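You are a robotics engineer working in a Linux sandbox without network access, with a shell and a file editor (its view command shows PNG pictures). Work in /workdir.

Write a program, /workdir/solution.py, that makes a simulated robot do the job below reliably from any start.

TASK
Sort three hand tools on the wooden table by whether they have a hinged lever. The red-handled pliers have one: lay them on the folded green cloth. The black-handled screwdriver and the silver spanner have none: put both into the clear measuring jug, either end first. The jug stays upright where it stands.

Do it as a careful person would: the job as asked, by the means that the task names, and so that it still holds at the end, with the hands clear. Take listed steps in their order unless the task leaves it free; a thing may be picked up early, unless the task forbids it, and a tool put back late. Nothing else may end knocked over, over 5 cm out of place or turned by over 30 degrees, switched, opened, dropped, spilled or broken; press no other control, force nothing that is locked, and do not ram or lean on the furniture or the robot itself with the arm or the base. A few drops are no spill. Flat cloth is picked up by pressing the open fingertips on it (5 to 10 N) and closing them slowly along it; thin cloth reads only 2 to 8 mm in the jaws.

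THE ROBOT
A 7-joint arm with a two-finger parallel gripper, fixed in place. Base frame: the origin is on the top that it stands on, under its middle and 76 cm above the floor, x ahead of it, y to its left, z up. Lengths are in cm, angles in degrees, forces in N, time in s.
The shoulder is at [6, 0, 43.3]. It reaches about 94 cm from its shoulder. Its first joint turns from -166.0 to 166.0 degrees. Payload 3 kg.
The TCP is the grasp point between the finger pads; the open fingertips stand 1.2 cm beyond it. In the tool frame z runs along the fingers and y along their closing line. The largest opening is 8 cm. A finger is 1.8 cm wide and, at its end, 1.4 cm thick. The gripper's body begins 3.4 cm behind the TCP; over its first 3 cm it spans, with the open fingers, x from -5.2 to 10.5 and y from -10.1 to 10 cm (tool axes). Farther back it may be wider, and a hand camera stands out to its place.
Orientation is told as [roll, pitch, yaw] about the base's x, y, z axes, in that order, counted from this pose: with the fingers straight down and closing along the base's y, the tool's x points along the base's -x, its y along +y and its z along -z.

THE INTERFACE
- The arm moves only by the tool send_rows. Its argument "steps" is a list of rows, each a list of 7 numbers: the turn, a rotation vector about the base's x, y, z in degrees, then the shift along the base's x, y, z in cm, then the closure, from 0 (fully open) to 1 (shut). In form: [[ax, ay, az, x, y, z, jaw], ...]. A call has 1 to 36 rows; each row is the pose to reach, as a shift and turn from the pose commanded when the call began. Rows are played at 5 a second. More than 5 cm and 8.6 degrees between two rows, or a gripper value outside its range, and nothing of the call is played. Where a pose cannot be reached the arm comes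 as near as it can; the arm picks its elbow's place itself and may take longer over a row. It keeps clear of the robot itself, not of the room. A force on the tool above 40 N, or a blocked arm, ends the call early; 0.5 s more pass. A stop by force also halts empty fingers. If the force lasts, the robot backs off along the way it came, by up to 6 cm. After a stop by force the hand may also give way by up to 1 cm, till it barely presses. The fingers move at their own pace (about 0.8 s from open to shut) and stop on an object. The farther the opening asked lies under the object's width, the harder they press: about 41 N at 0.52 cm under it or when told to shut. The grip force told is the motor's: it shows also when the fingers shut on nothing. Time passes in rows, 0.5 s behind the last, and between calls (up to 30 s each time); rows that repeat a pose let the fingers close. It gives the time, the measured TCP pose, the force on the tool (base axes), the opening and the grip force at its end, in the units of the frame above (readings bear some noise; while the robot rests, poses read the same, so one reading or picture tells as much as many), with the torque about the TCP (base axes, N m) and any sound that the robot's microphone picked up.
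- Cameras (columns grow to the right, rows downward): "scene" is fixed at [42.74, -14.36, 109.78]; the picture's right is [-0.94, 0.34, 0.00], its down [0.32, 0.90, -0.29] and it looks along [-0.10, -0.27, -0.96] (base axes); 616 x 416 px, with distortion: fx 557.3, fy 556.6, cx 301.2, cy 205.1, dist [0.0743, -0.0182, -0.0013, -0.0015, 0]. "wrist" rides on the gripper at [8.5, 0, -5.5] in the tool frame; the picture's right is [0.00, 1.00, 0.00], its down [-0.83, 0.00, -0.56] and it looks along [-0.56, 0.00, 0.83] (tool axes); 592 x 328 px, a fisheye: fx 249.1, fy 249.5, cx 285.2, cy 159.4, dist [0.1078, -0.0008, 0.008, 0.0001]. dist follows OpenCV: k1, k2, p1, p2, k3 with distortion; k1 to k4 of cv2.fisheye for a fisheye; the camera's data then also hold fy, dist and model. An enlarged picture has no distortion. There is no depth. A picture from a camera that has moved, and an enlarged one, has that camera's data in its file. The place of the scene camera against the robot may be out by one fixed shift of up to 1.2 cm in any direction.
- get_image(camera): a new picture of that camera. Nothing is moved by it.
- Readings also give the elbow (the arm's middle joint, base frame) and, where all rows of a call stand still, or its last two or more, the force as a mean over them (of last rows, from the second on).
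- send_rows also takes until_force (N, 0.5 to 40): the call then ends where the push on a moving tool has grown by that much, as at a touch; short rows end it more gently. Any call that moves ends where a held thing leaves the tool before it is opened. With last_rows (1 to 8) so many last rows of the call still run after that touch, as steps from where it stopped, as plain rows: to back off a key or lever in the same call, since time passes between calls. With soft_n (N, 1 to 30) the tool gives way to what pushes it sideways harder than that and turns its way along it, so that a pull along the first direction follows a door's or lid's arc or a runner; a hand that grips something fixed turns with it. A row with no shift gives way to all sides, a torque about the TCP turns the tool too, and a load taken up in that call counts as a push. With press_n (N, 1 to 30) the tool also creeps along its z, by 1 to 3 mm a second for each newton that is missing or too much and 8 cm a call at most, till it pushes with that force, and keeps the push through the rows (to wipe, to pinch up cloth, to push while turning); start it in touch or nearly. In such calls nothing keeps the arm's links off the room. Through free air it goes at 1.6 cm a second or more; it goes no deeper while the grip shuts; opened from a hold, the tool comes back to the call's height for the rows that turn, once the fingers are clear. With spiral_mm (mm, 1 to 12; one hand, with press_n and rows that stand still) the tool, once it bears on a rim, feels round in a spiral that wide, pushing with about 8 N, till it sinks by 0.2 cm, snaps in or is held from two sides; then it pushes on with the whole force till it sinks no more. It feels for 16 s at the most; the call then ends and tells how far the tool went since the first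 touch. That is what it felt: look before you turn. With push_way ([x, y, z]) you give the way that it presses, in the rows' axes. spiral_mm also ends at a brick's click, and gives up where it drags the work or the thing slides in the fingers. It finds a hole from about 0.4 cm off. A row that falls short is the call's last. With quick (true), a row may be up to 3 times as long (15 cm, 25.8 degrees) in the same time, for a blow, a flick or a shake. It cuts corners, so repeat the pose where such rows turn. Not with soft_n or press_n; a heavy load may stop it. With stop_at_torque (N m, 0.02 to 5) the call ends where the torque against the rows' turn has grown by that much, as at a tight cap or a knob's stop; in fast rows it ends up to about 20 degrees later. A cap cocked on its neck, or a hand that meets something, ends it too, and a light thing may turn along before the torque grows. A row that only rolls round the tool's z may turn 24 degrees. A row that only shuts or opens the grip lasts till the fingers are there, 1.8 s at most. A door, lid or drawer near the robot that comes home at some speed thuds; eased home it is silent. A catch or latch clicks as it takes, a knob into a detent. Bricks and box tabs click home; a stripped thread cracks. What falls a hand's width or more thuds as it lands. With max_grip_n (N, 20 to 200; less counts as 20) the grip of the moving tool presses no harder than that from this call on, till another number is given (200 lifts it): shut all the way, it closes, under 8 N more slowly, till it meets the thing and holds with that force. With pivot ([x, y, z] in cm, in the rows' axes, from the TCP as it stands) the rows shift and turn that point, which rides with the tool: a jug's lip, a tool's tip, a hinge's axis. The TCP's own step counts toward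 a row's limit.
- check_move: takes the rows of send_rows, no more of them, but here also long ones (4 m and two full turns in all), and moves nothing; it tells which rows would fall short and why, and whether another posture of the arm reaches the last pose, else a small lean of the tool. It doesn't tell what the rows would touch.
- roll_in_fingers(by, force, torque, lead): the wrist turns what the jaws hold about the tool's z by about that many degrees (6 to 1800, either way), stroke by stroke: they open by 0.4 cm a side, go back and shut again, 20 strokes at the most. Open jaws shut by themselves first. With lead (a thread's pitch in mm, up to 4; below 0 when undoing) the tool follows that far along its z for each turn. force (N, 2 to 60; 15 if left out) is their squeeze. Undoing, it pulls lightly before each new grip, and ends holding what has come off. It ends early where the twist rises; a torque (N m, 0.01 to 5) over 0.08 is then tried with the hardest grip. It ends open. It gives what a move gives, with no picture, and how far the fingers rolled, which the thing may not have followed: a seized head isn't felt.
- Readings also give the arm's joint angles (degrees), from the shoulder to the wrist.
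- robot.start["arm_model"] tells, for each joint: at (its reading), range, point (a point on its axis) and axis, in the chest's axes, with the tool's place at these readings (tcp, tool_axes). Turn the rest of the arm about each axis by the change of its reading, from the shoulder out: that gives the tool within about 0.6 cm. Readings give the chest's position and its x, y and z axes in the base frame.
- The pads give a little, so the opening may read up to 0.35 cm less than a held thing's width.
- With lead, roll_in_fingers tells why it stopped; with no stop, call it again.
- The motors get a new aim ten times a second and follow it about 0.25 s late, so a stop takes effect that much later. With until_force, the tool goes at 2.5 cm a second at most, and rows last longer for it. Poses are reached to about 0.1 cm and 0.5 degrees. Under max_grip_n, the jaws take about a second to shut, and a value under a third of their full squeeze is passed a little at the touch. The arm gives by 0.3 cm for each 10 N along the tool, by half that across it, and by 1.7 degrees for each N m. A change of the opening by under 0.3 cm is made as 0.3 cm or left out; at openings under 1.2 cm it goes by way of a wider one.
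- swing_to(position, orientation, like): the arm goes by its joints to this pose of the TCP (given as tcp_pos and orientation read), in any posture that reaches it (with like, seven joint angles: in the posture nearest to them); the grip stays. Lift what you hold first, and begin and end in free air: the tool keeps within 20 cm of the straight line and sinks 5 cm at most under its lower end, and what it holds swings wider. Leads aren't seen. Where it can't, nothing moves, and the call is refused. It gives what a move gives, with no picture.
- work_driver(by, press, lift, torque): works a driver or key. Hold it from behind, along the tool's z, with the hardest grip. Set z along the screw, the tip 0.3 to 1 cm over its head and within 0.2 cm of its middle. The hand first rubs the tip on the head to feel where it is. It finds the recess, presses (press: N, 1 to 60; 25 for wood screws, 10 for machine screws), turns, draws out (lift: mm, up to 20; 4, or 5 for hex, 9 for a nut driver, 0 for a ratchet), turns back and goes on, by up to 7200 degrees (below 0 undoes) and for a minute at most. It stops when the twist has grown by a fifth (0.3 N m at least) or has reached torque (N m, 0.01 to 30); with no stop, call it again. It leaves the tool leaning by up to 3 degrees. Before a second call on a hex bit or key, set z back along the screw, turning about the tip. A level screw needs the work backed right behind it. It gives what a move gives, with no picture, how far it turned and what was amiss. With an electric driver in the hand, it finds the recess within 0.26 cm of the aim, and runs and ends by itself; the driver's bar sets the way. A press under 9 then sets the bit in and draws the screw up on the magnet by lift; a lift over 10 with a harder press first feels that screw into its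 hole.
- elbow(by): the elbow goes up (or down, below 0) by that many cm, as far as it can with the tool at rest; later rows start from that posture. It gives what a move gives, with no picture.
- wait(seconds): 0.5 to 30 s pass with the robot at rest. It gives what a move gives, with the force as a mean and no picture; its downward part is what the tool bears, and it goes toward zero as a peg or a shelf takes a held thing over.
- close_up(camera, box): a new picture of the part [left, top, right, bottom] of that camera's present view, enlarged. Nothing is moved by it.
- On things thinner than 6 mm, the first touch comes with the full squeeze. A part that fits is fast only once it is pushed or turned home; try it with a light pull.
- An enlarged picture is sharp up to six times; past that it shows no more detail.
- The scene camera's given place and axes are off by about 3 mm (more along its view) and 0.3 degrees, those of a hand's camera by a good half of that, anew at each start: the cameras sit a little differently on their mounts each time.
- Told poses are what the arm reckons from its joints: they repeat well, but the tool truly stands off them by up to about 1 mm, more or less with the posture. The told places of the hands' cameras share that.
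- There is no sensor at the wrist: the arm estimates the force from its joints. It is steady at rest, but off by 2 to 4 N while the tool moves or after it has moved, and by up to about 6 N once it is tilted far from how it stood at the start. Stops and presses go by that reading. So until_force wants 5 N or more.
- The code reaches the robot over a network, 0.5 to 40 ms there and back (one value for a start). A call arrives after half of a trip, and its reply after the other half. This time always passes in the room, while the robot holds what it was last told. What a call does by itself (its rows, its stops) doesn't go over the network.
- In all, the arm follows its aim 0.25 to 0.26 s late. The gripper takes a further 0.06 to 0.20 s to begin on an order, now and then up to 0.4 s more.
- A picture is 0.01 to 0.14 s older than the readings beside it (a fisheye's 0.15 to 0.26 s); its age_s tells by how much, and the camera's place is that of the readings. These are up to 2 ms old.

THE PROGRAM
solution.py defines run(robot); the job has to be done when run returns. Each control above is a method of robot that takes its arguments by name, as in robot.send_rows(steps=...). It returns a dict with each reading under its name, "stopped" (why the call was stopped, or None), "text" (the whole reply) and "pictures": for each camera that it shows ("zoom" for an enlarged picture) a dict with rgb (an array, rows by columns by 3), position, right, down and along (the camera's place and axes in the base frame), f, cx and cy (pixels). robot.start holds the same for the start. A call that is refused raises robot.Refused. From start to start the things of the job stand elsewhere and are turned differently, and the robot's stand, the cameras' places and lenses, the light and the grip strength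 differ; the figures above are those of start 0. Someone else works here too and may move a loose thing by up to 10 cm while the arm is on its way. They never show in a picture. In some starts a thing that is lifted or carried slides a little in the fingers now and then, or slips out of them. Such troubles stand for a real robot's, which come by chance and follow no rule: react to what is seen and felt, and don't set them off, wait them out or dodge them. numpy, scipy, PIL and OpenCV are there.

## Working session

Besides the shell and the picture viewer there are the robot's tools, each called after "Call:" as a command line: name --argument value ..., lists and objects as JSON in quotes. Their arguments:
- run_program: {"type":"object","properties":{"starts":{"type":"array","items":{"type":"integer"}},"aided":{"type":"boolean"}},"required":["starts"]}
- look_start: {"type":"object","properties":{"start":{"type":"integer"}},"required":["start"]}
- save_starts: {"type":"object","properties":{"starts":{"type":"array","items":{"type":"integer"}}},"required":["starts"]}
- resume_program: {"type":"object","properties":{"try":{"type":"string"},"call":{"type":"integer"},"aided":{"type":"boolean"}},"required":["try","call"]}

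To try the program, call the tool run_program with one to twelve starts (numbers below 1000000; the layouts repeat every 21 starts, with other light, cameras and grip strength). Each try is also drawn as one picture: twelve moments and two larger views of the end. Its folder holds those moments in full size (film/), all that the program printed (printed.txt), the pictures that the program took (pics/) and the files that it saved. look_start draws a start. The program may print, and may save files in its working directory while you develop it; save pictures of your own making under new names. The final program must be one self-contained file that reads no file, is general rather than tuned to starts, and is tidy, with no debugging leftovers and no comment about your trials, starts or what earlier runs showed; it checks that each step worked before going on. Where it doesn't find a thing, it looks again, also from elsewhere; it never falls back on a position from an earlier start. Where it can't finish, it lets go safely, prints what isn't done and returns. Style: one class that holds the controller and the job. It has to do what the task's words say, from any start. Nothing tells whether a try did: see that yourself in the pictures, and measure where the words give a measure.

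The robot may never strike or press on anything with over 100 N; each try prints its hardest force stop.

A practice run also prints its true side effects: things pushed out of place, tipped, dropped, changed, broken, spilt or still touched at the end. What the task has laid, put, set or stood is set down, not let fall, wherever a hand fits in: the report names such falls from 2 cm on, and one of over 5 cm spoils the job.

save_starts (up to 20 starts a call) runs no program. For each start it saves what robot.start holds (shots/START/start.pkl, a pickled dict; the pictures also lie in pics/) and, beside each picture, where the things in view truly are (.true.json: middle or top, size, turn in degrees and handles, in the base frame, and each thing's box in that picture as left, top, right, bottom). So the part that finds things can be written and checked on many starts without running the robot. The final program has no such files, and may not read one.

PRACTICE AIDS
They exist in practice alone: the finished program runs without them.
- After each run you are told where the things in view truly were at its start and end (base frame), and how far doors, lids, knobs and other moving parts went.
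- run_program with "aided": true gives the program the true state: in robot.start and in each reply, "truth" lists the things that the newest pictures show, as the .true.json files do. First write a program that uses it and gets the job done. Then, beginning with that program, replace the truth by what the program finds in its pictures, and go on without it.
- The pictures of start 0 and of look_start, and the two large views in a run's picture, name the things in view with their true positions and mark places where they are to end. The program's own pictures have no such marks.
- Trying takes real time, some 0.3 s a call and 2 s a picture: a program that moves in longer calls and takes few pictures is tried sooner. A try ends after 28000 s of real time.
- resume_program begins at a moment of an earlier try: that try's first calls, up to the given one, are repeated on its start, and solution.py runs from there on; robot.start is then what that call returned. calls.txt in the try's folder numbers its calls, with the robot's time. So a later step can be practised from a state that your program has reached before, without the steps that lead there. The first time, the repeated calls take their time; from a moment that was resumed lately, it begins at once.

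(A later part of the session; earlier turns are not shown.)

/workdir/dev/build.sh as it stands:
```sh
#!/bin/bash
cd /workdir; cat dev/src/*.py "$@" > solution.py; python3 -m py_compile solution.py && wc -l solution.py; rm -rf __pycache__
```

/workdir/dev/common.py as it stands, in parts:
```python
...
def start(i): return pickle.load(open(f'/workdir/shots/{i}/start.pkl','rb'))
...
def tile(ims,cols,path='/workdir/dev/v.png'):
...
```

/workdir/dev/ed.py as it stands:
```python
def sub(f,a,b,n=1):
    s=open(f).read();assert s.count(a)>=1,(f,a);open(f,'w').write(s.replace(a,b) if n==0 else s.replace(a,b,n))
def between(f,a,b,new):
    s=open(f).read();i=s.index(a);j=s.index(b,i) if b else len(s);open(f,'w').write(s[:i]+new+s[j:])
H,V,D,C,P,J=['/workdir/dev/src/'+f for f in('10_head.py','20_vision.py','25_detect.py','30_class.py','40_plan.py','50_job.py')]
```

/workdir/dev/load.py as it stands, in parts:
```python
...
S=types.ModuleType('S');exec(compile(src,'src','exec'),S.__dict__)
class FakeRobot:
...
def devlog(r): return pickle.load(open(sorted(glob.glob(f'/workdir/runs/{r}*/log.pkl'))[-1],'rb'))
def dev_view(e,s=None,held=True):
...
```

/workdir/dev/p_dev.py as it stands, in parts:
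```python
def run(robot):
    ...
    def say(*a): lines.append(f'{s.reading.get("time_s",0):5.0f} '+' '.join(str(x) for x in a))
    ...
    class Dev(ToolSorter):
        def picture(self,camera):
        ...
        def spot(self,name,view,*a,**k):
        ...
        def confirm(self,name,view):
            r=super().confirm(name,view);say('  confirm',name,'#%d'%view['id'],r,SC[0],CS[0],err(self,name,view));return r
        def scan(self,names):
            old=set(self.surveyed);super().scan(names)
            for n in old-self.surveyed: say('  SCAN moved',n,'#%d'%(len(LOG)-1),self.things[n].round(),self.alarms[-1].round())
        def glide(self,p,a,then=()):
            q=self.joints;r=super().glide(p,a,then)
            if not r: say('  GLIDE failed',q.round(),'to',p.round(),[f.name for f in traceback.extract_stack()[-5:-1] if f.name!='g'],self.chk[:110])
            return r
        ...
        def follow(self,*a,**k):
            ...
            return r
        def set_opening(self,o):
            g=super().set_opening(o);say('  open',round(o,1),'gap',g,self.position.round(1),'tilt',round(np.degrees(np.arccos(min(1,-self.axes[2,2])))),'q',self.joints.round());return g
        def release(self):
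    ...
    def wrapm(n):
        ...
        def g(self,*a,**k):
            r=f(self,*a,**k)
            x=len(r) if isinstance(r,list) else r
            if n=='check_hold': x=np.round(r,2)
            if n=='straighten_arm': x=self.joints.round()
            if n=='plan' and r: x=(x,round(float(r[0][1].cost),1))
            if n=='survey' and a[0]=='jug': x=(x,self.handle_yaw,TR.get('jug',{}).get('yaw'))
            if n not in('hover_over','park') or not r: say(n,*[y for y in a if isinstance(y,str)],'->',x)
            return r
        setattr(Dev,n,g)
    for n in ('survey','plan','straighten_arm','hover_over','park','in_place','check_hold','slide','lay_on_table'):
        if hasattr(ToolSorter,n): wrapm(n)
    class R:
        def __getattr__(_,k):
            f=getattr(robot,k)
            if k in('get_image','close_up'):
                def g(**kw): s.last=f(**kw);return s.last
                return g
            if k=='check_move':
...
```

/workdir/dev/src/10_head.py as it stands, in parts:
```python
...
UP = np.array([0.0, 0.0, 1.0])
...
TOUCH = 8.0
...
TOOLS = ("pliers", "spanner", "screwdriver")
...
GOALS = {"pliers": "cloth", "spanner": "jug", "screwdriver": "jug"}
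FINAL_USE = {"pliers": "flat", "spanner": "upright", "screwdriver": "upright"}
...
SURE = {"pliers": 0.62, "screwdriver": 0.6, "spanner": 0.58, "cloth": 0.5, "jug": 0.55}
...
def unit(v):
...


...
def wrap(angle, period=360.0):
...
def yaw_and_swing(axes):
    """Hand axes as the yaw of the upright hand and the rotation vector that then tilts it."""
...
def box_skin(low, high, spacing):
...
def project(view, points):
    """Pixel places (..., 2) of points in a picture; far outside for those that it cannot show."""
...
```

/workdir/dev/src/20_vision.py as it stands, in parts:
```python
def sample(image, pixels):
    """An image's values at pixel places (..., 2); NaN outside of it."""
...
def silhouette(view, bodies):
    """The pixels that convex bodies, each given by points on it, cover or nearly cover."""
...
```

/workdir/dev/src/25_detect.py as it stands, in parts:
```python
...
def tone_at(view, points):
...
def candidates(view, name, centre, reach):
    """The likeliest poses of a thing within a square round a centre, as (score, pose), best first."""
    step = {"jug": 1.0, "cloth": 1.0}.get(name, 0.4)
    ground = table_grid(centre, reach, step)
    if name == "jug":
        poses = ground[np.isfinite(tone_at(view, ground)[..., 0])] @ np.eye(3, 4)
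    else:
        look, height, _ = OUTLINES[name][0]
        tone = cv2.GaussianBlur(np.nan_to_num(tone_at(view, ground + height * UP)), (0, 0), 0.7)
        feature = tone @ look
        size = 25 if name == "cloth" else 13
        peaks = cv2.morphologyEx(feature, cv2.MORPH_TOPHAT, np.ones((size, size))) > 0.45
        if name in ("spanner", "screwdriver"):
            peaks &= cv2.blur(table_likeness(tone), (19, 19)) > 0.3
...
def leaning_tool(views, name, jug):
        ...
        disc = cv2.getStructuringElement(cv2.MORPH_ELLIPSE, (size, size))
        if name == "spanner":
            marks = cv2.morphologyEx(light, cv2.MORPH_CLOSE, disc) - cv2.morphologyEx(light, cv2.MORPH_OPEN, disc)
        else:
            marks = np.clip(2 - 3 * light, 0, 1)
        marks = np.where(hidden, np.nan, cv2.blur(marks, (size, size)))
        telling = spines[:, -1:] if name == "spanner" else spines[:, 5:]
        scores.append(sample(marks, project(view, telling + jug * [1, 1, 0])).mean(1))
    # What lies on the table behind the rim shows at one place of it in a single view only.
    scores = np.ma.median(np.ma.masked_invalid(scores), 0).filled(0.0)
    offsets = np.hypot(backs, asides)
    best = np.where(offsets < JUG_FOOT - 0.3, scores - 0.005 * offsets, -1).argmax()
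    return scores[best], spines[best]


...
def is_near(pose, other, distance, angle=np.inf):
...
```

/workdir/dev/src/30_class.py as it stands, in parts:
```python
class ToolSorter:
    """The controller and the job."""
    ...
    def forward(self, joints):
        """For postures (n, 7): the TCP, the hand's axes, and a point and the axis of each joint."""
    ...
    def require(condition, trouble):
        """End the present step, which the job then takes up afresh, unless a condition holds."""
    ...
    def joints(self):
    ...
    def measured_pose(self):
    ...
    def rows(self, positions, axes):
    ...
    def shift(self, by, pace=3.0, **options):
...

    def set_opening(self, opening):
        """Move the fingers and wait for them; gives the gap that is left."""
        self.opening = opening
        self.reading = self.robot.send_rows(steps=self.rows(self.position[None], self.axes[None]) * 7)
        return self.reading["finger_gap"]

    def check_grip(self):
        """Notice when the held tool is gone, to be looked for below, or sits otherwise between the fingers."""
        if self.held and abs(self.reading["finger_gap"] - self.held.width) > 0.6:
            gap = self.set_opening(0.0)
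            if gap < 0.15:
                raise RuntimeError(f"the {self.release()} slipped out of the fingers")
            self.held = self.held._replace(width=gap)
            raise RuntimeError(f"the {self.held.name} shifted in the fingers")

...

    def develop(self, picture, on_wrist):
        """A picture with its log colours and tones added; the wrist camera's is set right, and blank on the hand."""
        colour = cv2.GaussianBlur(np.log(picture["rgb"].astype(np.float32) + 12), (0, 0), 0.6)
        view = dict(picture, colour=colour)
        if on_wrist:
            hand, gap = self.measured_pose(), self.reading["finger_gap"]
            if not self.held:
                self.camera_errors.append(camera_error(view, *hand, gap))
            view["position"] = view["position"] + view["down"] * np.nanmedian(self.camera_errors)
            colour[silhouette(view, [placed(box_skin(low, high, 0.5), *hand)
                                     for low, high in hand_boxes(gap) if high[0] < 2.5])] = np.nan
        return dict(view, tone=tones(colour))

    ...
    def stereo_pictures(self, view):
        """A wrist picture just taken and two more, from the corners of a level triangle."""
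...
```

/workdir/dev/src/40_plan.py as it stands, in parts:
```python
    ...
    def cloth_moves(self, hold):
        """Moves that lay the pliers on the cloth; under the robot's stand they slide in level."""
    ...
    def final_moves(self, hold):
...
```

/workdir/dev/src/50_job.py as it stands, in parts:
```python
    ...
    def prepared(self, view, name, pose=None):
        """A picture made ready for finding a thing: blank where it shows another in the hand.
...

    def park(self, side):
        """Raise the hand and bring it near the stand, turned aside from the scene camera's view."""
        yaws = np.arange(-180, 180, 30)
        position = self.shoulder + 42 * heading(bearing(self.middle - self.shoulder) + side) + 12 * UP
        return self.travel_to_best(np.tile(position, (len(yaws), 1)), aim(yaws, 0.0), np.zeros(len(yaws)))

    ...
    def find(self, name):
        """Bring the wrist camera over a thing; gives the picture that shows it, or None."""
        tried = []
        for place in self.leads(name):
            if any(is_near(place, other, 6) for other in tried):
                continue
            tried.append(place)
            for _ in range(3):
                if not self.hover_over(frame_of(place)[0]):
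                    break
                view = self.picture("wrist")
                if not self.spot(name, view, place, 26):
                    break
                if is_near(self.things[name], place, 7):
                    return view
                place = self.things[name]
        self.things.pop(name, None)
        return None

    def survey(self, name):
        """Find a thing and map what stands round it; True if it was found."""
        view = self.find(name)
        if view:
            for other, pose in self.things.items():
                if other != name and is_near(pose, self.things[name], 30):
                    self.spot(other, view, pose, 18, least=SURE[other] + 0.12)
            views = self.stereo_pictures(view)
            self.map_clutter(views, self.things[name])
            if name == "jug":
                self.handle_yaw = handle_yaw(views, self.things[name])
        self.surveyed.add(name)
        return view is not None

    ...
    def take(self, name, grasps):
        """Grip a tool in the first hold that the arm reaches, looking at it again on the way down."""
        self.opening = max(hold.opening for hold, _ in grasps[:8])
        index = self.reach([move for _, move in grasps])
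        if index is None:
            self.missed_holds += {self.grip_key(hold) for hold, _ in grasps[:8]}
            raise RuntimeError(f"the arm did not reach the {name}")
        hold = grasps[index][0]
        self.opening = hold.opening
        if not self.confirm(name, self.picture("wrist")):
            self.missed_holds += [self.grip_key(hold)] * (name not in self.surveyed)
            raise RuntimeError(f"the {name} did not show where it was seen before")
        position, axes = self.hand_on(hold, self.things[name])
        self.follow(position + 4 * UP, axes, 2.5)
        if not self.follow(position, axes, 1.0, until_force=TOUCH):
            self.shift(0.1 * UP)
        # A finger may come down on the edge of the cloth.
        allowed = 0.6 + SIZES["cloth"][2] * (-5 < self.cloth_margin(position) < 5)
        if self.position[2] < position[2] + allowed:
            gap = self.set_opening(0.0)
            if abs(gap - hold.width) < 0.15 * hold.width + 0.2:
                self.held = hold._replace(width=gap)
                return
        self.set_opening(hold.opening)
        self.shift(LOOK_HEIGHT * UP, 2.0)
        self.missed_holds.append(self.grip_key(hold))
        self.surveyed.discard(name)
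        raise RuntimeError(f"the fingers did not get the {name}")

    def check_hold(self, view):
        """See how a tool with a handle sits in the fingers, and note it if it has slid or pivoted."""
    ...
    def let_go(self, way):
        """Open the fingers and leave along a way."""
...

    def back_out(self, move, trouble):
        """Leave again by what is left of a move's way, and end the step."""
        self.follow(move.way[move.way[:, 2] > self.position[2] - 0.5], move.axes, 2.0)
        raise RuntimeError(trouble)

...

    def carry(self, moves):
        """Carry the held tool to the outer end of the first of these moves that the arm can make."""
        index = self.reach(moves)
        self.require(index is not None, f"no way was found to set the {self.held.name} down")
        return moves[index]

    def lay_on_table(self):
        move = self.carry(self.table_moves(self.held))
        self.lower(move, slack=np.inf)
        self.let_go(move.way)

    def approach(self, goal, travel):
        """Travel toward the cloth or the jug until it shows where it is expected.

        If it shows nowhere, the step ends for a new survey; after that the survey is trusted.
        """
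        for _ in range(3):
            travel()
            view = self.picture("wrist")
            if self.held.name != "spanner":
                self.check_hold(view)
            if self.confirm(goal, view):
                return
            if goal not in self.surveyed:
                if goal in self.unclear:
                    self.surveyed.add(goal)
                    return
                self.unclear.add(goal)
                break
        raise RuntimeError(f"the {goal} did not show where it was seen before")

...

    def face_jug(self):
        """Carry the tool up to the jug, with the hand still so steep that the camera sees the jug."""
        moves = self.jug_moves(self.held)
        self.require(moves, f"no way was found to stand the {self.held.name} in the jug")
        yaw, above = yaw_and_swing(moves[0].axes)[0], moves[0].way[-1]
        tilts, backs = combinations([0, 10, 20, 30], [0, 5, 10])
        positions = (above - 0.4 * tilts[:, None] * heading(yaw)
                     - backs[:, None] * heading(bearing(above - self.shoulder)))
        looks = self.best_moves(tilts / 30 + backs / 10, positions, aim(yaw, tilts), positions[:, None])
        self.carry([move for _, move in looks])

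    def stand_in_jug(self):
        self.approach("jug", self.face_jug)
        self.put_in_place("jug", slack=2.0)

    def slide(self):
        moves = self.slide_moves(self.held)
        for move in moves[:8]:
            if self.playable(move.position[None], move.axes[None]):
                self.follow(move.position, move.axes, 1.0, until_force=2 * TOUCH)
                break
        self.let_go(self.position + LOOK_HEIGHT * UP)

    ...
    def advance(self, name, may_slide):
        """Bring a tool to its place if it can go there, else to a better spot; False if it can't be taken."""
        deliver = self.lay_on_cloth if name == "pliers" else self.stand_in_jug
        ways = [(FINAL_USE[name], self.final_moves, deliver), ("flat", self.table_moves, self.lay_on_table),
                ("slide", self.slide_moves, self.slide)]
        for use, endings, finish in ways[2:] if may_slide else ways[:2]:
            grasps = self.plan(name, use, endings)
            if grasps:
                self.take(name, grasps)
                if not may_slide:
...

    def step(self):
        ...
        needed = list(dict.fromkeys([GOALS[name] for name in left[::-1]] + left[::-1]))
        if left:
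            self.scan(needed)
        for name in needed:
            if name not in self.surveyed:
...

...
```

View /workdir/dev/v.png

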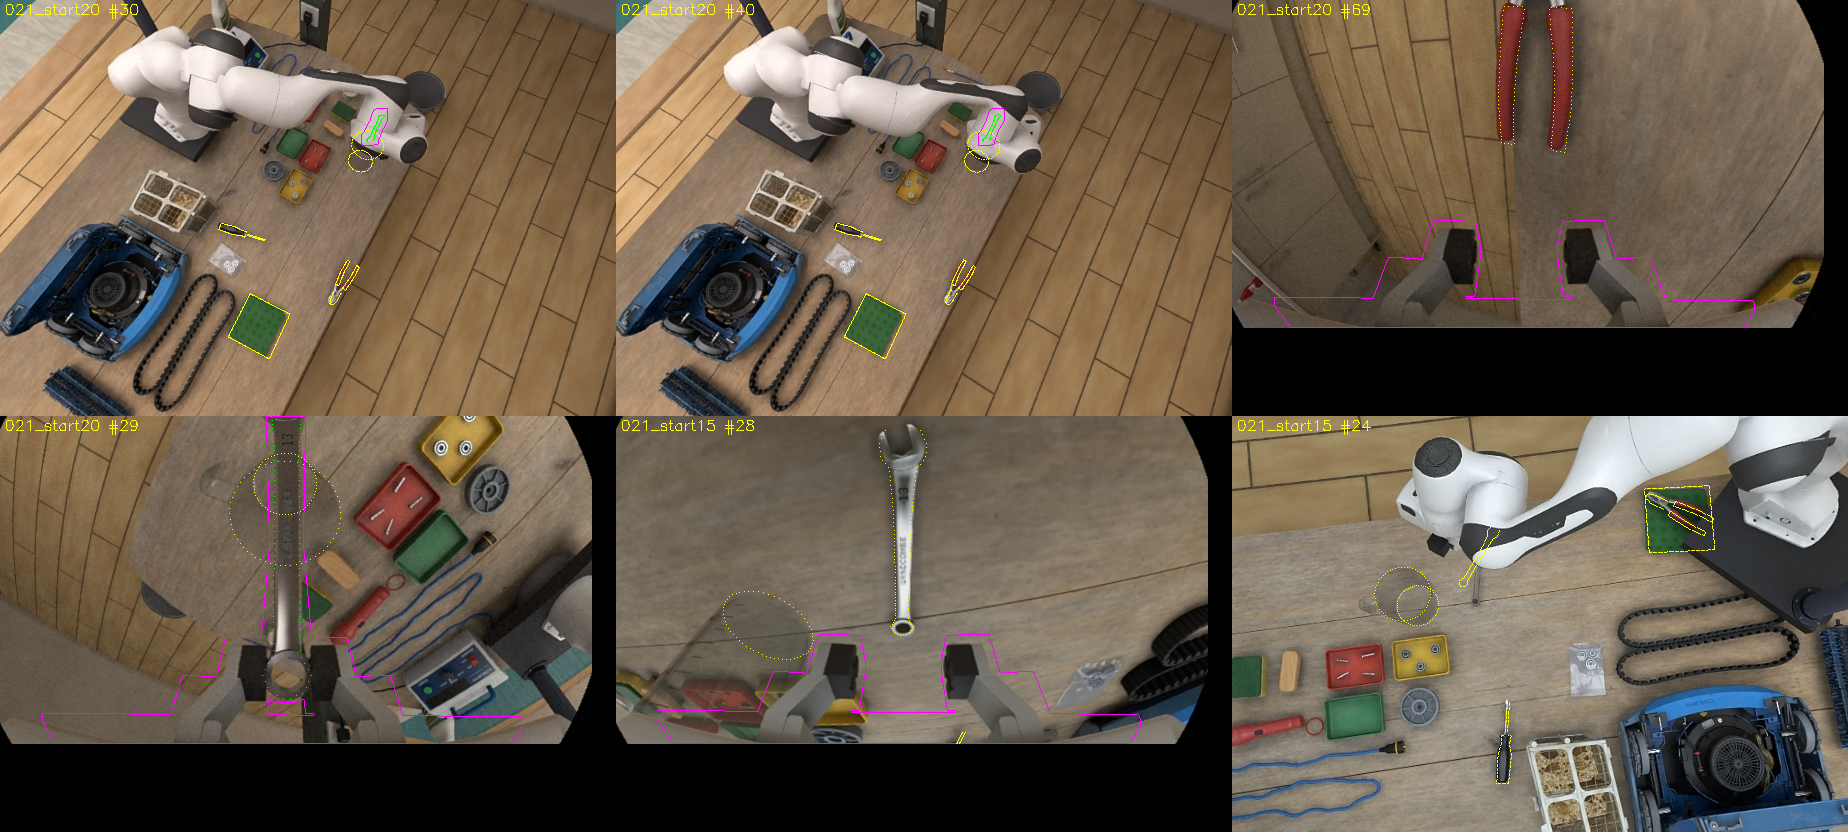

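```bash
cd /workdir; cat > solution.py <<'EOF'
def run(robot):
    print({k:robot.start.get(k) for k in ('tcp_pos','ft_force','moment','finger_gap','stopped')})
    r=robot.wait(seconds=0.5);print({k:r.get(k) for k in ('tcp_pos','ft_force','moment','finger_gap','stopped')})
    r=robot.send_rows(steps=[[0,0,0,0,0,0,1]]*7);print(r['text'][:600])
    r=robot.wait(seconds=0.5);print({k:r.get(k) for k in ('tcp_pos','ft_force','moment','finger_gap','stopped')})
EOF
```

```text
(no output)
```

Call:
resume_program --try "021_start15" --call 158

```text
start 15: the program ran to its end; ended at 221 s after 3 calls; force stops 1, the hardest at 40 N; side effects: none; picture: runs/022_start15/film.png
truly, at the start (base frame, cm): pliers middle [34.5, 47.7, 0.8], turned 118.0 degrees; folded cleaning cloth middle [18.8, 14.0, 1.0], turned -140.0 degrees; cross-head screwdriver middle [20.4, 82.5, 1.4], turned -56.0 degrees; measuring jug middle [58.3, 71.1, 7.3], turned 49.0 degrees; spanner middle [62.6, 50.3, 0.4], turned 41.0 degrees; right hood latch middle [-16.7, 68.2, 34.6], turned to 0.0 degrees (shut 90.0, open 0.0); left hood latch middle [-32.2, 52.6, 34.6], turned to 0.0 degrees (shut 90.0, open 0.0); pump grille middle [-20.1, 56.0, 15.6], turned 45.0 degrees; filter basket lid middle [2.3, 80.4, 16.5], turned to 10.8 degrees (shut 0.0, open 120.0); pump seal screw middle [-14.0, 50.1, 10.6], turned to 0.0 degrees (shut 0.0, open 720.0); cleaner hood middle [-27.2, 63.3, 23.8], turned to 80.0 degrees (shut 0.0, open 100.0); hood safety button middle [-17.0, 68.5, 15.1], slid to -0.0 (shut 0.0, open 0.3); pump impeller middle [-20.1, 56.0, 13.8], turned to 0.0 degrees (shut 0.0, open 360.0); front right wheel middle [-4.8, 66.2, 7.5], turned to -0.0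 degrees (shut 0.0, open 360.0); track link middle [6.6, 53.6, 1.4], turned to 0.0 degrees (shut 0.0, open 50.0); track link middle [2.8, 52.4, 1.4], turned to -0.0 degrees (shut 0.0, open 50.0)
truly, at the end (base frame, cm): pliers middle [20.1, 11.5, 2.8], turned 9.0 degrees; folded cleaning cloth middle [18.8, 14.0, 1.0], turned -140.0 degrees; cross-head screwdriver middle [20.4, 82.5, 1.4], turned -56.0 degrees; measuring jug middle [58.3, 71.1, 7.3], turned 49.0 degrees; spanner middle [50.7, 54.3, 0.4], turned -55.0 degrees; ball bearing middle [46.8, 75.6, 0.8], turned 45.0 degrees; yellow parts tray middle [48.1, 79.2, 1.1], turned 45.0 degrees; ball bearing middle [51.6, 80.7, 0.8], turned 45.0 degrees; ball bearing middle [47.0, 80.9, 0.8], turned 45.0 degrees; bagged ball bearing middle [17.7, 55.2, 0.5], turned 84.0 degrees; pan-head screw middle [58.7, 86.3, 0.9], turned 53.0 degrees; bagged ball bearing middle [15.9, 53.5, 0.5], turned 65.0 degrees; spare wheel middle [41.0, 88.4, 0.9], turned 45.0 degrees; bagged ball bearing middle [14.8, 55.8, 0.5], turned 45.0 degrees; pan-head screw middle [55.6, 89.6, 0.9], turned 35.0 degrees; zip bag of bearings middle [14.7, 57.3, 0.4]
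truly, parts that move: right hood latch turns from 90 (shut) to 0 (open) degrees: 0 at the start, 0 to 0 on the way, 0 at the end; left hood latch turns from 90 (shut) to 0 (open) degrees: 0 at the start, 0 to 0 on the way, 0 at the end; filter basket lid turns from 0 (shut) to 120 (open) degrees: 10.8 at the start, 10.8 to 10.8 on the way, 10.8 at the end; pump seal screw turns from 0 (shut) to 720 (open) degrees: 0 at the start, 0 to 0 on the way, 0 at the end; cleaner hood turns from 0 (shut) to 100 (open) degrees: 80 at the start, 80 to 80 on the way, 80 at the end; hood safety button slides from 0 (shut) to 3 (open) mm: -0 at the start, -0 to -0 on the way, -0 at the end; pump impeller turns from 0 (shut) to 360 (open) degrees: 0 at the start, 0 to 0 on the way, 0 at the end; front right wheel turns from 0 (shut) to 360 (open) degrees: -0 at the start, -0 to -0 on the way, -0 at the end
{'tcp_pos': [50.8, 54.13, 1.3], 'ft_force': [0.4, 0.8, 1.6], 'moment': [-0.09, 0.23, 0.22], 'finger_gap': 3.81, 'stopped': None}
{'tcp_pos': [50.8, 54.13, 1.3], 'ft_force': [0.1, 0.8, 1.1], 'moment': [-0.04, 0.16, 0.23], 'finger_gap': 3.81, 'stopped': None}
time_s: 219.6
tcp_pos: [50.8, 54.1, 1.3]
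orientation: [0.0, 0.0, 123.5]
ft_force: [0.0, -0.3, 0.3]
mean force: [-0.1, 0.22, 1.81]
moment: [0.09, 0.06, 0.09]
finger_gap: 1.56
finger_force: 0.1
joint angles: [62.1, 68.1, -14.3, 76.9, 22.0, 37.7, -84.6]
elbow: [22.91, 27.6, 47.72]
joints allow a turn about the tool's z of: [220.0, -150.0]
chest position: [-0.01, -0.02, 43.31]
chest axes: [[1.0, 0.0, 0.0], [0.0, 1.0, 0.0], [0.0, 0.0, 1.0]]
stops so far: 1, the hardest at 40 N
stopped in row 1: the force on the tool passed its limit at 40 N (the readings are from after the stop); the commanded pose
{'tcp_pos': [50.8, 54.11, 1.3], 'ft_force': [0.6, -0.1, -0.6], 'moment': [0.07, 0.06, 0.08], 'finger_gap': 1.57, 'stopped': None}
```

```bash
cd /workdir/dev
cat > /tmp/e.py <<'EOF'
import sys;sys.path.insert(0,'/workdir/dev')
from ed import *
between(C,'    def set_opening(','    def check_grip(','''    def set_opening(self, opening):
        """Move the fingers and wait for them; gives the gap that is left. If they catch, the hand eases up."""
        self.opening = opening
        for _ in range(3):
            target = self.position + 0.05 * UP * bool(self.reading["stopped"])
            self.reading = self.robot.send_rows(steps=self.rows(target[None], self.axes[None]) * 7)
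            if not self.reading["stopped"]:
                self.position = target
                break
            self.position, self.axes = self.measured_pose()
        return self.reading["finger_gap"]

''')
sub(C,'''    def develop(self, picture''','''    def arm_parts(self):
        """Points round each link of the arm."""
        tcp, hand, pivots, _ = (values[0] for values in self.forward(self.joints[None]))
        chain = [self.shoulder * [1, 1, 0], self.shoulder, pivots[3], pivots[4],
                 tcp - 24 * hand[:, 2], tcp - 8 * hand[:, 2]]
        ball = 9 * unit(box_skin(-np.ones(3), np.ones(3), 0.5))
        return [np.vstack([start + ball, end + ball]) for start, end in itertools.pairwise(chain)]

    def develop(self, picture''')
sub(D,'poses = ground[np.isfinite(tone_at(view, ground)[..., 0])] @ np.eye(3, 4)','poses = ground[np.isfinite(sample(view["colour"], project(view, ground))[..., 0])] @ np.eye(3, 4)')
sub(D,'''    # What lies on the table behind the rim shows at one place of it in a single view only.
    scores = np.ma.median(np.ma.masked_invalid(scores), 0).filled(0.0)''','''    # What lies on the table behind the rim does not show at one place of it in all views.
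    scores = np.nan_to_num(np.fmin.reduce(scores))''')
between(J,'    def scan(','    def park(','''    def moved_things(self, names):
        """Those of these things that the scene camera newly shows away from their places."""
        view = self.picture("scene")
        view["tone"][silhouette(view, self.arm_parts())] = np.nan
        moved = set()
        for name in self.things.keys() & names:
            pose = self.things[name]
            found = candidates(self.prepared(view, name), name, pose, 14)
            there = [score for score, other in found if is_near(other, pose, 2.5)]
            if found and found[0][0] > max([SURE[name]] + there) + 0.05:
                # What has raised an alarm once and is still there has been looked into.
                if not any(is_near(found[0][1], other, 1.5) for other in self.alarms):
                    self.alarms.append(found[0][1])
                    moved.add(name)
        return moved

''')
sub(J,'''                if not self.spot(name, view, place, 26):
                    break
''','''                known = name not in TOOLS and place is self.things.get(name)
                if not (self.spot(name, view, place, 14 if known else 26) or known and self.confirm(name, view)):
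                    break
''')
sub(J,'''        views = self.stereo_pictures(view)
        for tool in''','''        if self.spot(name, view, self.things["jug"], 26, least=0.7):
            return False
        views = self.stereo_pictures(view)
        for tool in''')
sub(J,'''        if self.position[2] < position[2] + allowed:
            gap =''','''        if self.position[2] < position[2] + allowed:
            # A hand that leans sideways can sink further as its lower finger comes in.
            if abs(axes[2, 1]) > 0.05:
                self.set_opening(hold.width + 0.4)
                self.shift(-UP * (abs(axes[2, 1]) * (hold.opening - hold.width) / 2 + 0.1), 1.0, until_force=TOUCH)
            gap =''')
between(J,'    def back_out(','    def carry(','''    def back_out(self, move):
        """Leave again by what is left of a move's way."""
        self.follow(move.way[move.way[:, 2] > self.position[2] - 0.5], move.axes, 2.0)

    def lower(self, move):
        """From the outer end of a move, lower the held tool until it rests; gives how far short that is."""
        if not self.follow(np.vstack([move.way[-2::-1], move.position]), move.axes, 1.0, until_force=TOUCH):
            self.shift(0.2 * UP)
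        return np.linalg.norm(self.position - move.position)

''')
sub(J,'self.lower(move, slack=np.inf)','self.lower(move)')
between(J,'    def approach(','    def face_jug(','''    def still_there(self, goal):
        """Look whether the cloth or the jug is where it is expected, and how the tool sits in the hand.

        If it shows nowhere, the step ends for a new survey; after that the survey is trusted.
        """
        view = self.picture("wrist")
        if self.held.name != "spanner":
            self.check_hold(view)
        found = self.confirm(goal, view)
        if goal in self.surveyed:
            return found
        first_time = goal not in self.unclear
        self.unclear.add(goal)
        self.require(not first_time, f"the {goal} did not show where it was seen before")
        self.surveyed.add(goal)
        return True

    def line_up(self):
        """From close by, go to the outer end of a move that takes the held tool to its place."""
        moves = self.final_moves(self.held)
        yaw = yaw_and_swing(self.axes)[0]
        moves.sort(key=lambda move: move.cost + abs(wrap(yaw_and_swing(move.axes)[0] - yaw)) / 40)
        for move in moves[:12]:
            if self.glide(move.way[-1], move.axes, [*move.way[-2::-1], move.position]):
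                return move
        return self.carry(moves)

    def deliver(self):
        """Bring the held tool down on the cloth or into the jug, and let it go."""
        name, goal = self.held.name, GOALS[self.held.name]
        for _ in range(5):
            if goal == "jug":
                self.face_jug()
            else:
                self.carry(self.cloth_moves(self.held))
            if not self.still_there(goal):
                continue
            move = self.line_up()
            if self.moved_things([goal]):
                continue
            if self.lower(move) < 2.3 and not self.moved_things([goal]):
                self.let_go(move.way)
                return
            self.back_out(move)
        self.surveyed.discard(goal)
        raise RuntimeError(f"the {name} could not be set down at the {goal}")

''')
between(J,'    def stand_in_jug(','    def slide(','')
sub(J,'''        deliver = self.lay_on_cloth if name == "pliers" else self.stand_in_jug
        ways = [(FINAL_USE[name], self.final_moves, deliver)''','''        ways = [(FINAL_USE[name], self.final_moves, self.deliver)''')
sub(J,'''        if left:
            self.scan(needed)
''','''        if left:
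            self.surveyed -= self.moved_things(needed)
''')
PD='/workdir/dev/p_dev.py'
between(PD,'        def scan(self','        def glide(','''        def moved_things(self,names):
            r=super().moved_things(names)
            for n in r: say('  SCAN moved',n,'#%d'%(len(LOG)-1),self.things[n].round(),self.alarms[-1].round())
            return r
''')
sub(PD,"if n=='check_hold'","if n in('check_hold','lower')")
sub(PD,"'slide','lay_on_table'):","'slide','lower'):")
sub(PD,"say('  open',round(o,1)","say('  open',round(o,1),(self.reading['stopped'] or '')[:20]")
EOF
python3 /tmp/e.py
cat > t_scan.py <<'EOF'
from load import *
import warnings;warnings.simplefilter('ignore')
np.set_printoptions(suppress=True,precision=2,linewidth=200)
ims=[]
for r in sys.argv[1:]:
  L=devlog(r);st=int(r.split('start')[1])
  for i,e in enumerate(L):
    if e['camera']=='scene' and e['held']:
        s=S.ToolSorter(FakeRobot(st));v=dev_view(e,s);s.reading['joint angles']=e['q'];s.things=dict(e['things']);g=S.GOALS[e['held'][0]]
        m=S.silhouette(v,s.arm_parts());v['tone'][m]=np.nan
        f=S.candidates(s.prepared(v,g),g,s.things[g],14);print(r,i,g,[(round(float(a),2),round(float(np.linalg.norm((p[:3]-s.things[g])[:2])),1)) for a,p in f[:3]])
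        im=e['view']['rgb'].copy();cv2.drawContours(im,cv2.findContours(m.astype(np.uint8),cv2.RETR_LIST,cv2.CHAIN_APPROX_NONE)[0],-1,(255,0,255),2);ims.append(cv2.resize(im,None,fx=.5,fy=.5,interpolation=cv2.INTER_AREA))
    if e['camera']=='wrist' and 'in_place' in e['stack'] and 'find' in e['stack'] and 'jug' in e['things']:
        s=S.ToolSorter(FakeRobot(st));v=dev_view(e,s)
        print(r,i,'table',[(n,round(float((S.candidates(v,n,e['things']['jug'],26) or [[0]])[0][0]),2),e['T'].get(n,{}).get('centre',[0,0,0])[2]) for n in('spanner','screwdriver')])
tile(ims[::2][:12],4)
EOF
python3 t_scan.py 021_start20 021_start13 021_start15 021_start11 019_start0 019_start9 | awk 'NR<70'
```

```text
021_start20 30 jug [(0.3, 17.3), (0.3, 0.2), (0.3, 2.2)]
021_start20 40 jug [(0.29, 14.8), (0.28, 17.3), (0.26, 16.3)]
021_start20 50 jug [(0.28, 14.8), (0.26, 17.2), (0.26, 16.2)]
021_start20 51 jug [(0.33, 16.9), (0.29, 16.7), (0.27, 13.9)]
021_start20 52 table [('spanner', 0.49, 8.6), ('screwdriver', 0.25, 1.4)]
021_start20 63 jug [(0.25, 17.0), (0.23, 13.1), (0.22, 13.1)]
021_start20 64 jug [(0.34, 16.7), (0.28, 16.8), (0.27, 13.9)]
021_start20 65 table [('spanner', 0.5, 8.6), ('screwdriver', 0.45, 8.5)]
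021_start13 19 cloth [(0.09, 9.5), (0.02, 7.2)]
021_start13 20 cloth [(0.11, 9.8)]
021_start13 21 table [('spanner', 0.33, 0.4), ('screwdriver', 0.16, 1.4)]
021_start13 30 jug [(0.74, 0.7), (0.41, 18.4), (0.3, 9.4)]
021_start13 31 jug [(0.66, 0.5), (0.41, 18.2), (0.3, 5.2)]
021_start13 32 table [('spanner', 0.46, 8.5), ('screwdriver', 0.42, 1.4)]
021_start13 43 jug [(0.61, 0.4), (0.38, 18.7), (0.34, 9.8)]
021_start13 44 jug [(0.63, 0.6), (0.4, 18.3), (0.38, 9.3)]
021_start13 45 table [('spanner', 0.45, 8.5), ('screwdriver', 0.35, 8.5)]
021_start15 19 cloth [(0.53, 0.6), (0.38, 1.7), (0.36, 4.1)]
021_start15 20 cloth [(0.37, 1.3), (0.24, 2.9), (0.15, 8.0)]
021_start15 21 table [('spanner', 0.3, 0.4), ('screwdriver', 0.0, 1.4)]
021_start15 39 table [('spanner', 0.73, 0.4), ('screwdriver', 0.27, 1.4)]
021_start15 57 jug [(0.37, 14.6), (0.29, 14.3), (0.22, 15.7)]
021_start15 58 jug [(0.3, 17.4), (0.23, 5.8), (0.23, 14.3)]
021_start15 59 table [('spanner', 0.69, 0.4), ('screwdriver', 0.32, 8.5)]
021_start15 63 table [('spanner', 0.82, 0.4), ('screwdriver', 0.27, 8.5)]
021_start15 64 table [('spanner', 0.68, 0.4), ('screwdriver', 0.33, 8.5)]
021_start15 65 table [('spanner', 0.73, 0.4), ('screwdriver', 0.32, 8.5)]
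021_start15 66 table [('spanner', 0.74, 0.4), ('screwdriver', 0.26, 8.5)]
021_start15 67 table [('spanner', 0.77, 0.4), ('screwdriver', 0.4, 8.5)]
021_start15 68 table [('spanner', 0.71, 0.4), ('screwdriver', 0.32, 8.5)]
021_start15 69 table [('spanner', 0.62, 0.4), ('screwdriver', 0.4, 8.5)]
021_start15 70 table [('spanner', 0.49, 0.4), ('screwdriver', 0.38, 8.5)]
021_start15 71 table [('spanner', 0.71, 0.4), ('screwdriver', 0.36, 8.5)]
021_start11 19 cloth [(0.71, 0.4), (0.36, 2.9), (0.31, 5.1)]
021_start11 20 cloth [(0.12, 5.7), (0.12, 8.0), (0.1, 8.4)]
021_start11 21 table [('spanner', 0.0, 0.4), ('screwdriver', 0.0, 1.4)]
021_start11 35 jug [(0.73, 0.6), (0.38, 14.4), (0.29, 13.9)]
021_start11 36 jug [(0.7, 0.7), (0.37, 14.4), (0.27, 14.7)]
021_start11 37 table [('spanner', 0.47, 8.5), ('screwdriver', 0.24, 1.4)]
019_start0 19 cloth []
019_start0 20 table [('spanner', 0.38, 0.4), ('screwdriver', 0.85, 1.4)]
019_start0 40 jug [(0.73, 1.2), (0.29, 12.4), (0.23, 16.8)]
019_start0 41 table [('spanner', 0.5, 8.5), ('screwdriver', 0.89, 1.4)]
019_start0 45 jug [(0.16, 19.0), (0.12, 13.8), (0.12, 9.0)]
019_start0 46 table [('spanner', 0.5, 8.5), ('screwdriver', 0.33, 8.6)]
019_start9 19 cloth [(0.26, 5.5), (0.25, 3.6), (0.2, 2.5)]
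019_start9 20 table [('spanner', 0.1, 0.4), ('screwdriver', 0.0, 1.4)]
019_start9 39 jug [(0.71, 1.8), (0.29, 1.7), (0.29, 4.4)]
019_start9 40 table [('spanner', 0.5, 8.4), ('screwdriver', 0.3, 1.4)]
019_start9 51 jug [(0.25, 15.5), (0.25, 17.2), (0.25, 16.0)]
019_start9 52 table [('spanner', 0.51, 8.4), ('screwdriver', 0.43, 8.6)]
```

View /workdir/dev/v.png

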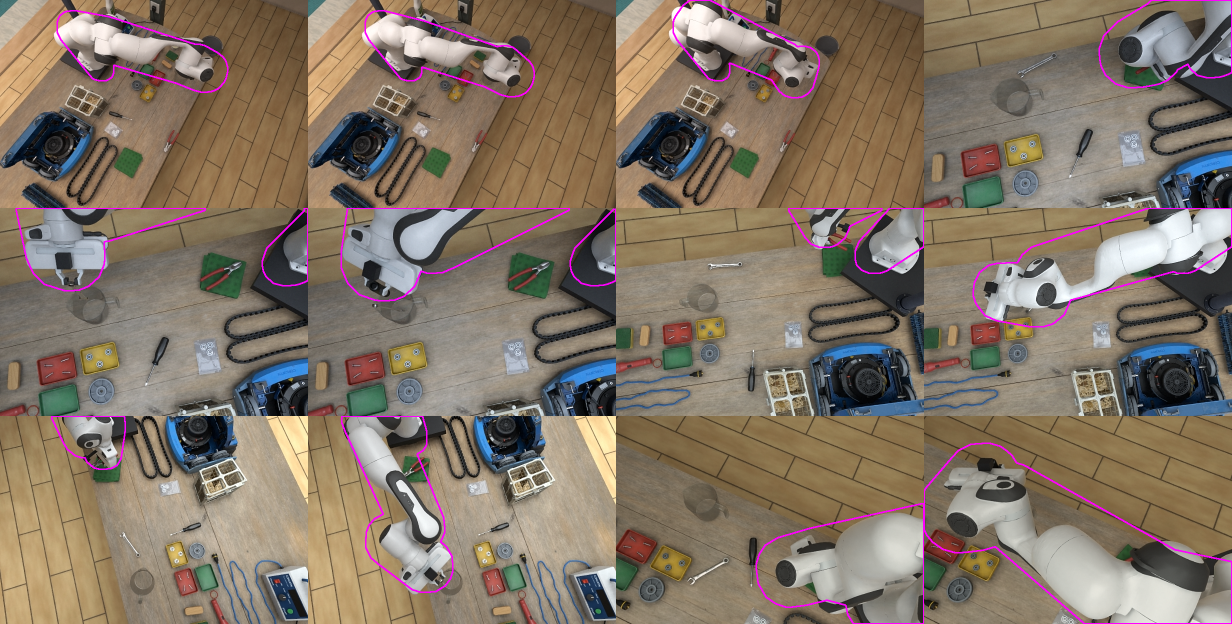

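```bash
cd /workdir/dev; cat > /tmp/e.py <<'EOF'
import sys;sys.path.insert(0,'/workdir/dev')
from ed import *
sub(J,'26, least=0.7)','26, least=0.62)')
sub(J,'''        for _ in range(5):
            if goal == "jug":''','''        for attempt in range(5):
            if goal == "jug":''')
sub(J,'''            if self.lower(move) < 2.3 and not self.moved_things([goal]):
                self.let_go(move.way)
                return
            self.back_out(move)
''','''            if self.lower(move) < 2.3 and not self.moved_things([goal]):
                self.let_go(move.way)
                return
            self.back_out(move)
            if attempt:
                break
''')
EOF
python3 /tmp/e.py; cd ..; dev/build.sh dev/p_dev.py
cat > dev/lg.sh <<'EOF'
#!/bin/bash
# condensed log
grep -v "straighten\|survey .* True\|inhand\|plan .*-> 0\|  open [1-9]" /workdir/runs/$1/dev.txt | sed 's/Starting this step afresh/AFRESH/; s/ q \[.*//; s/  */ /g' | cut -c1-${2:-150}
EOF
chmod +x dev/lg.sh
```

```text
1613 solution.py
```

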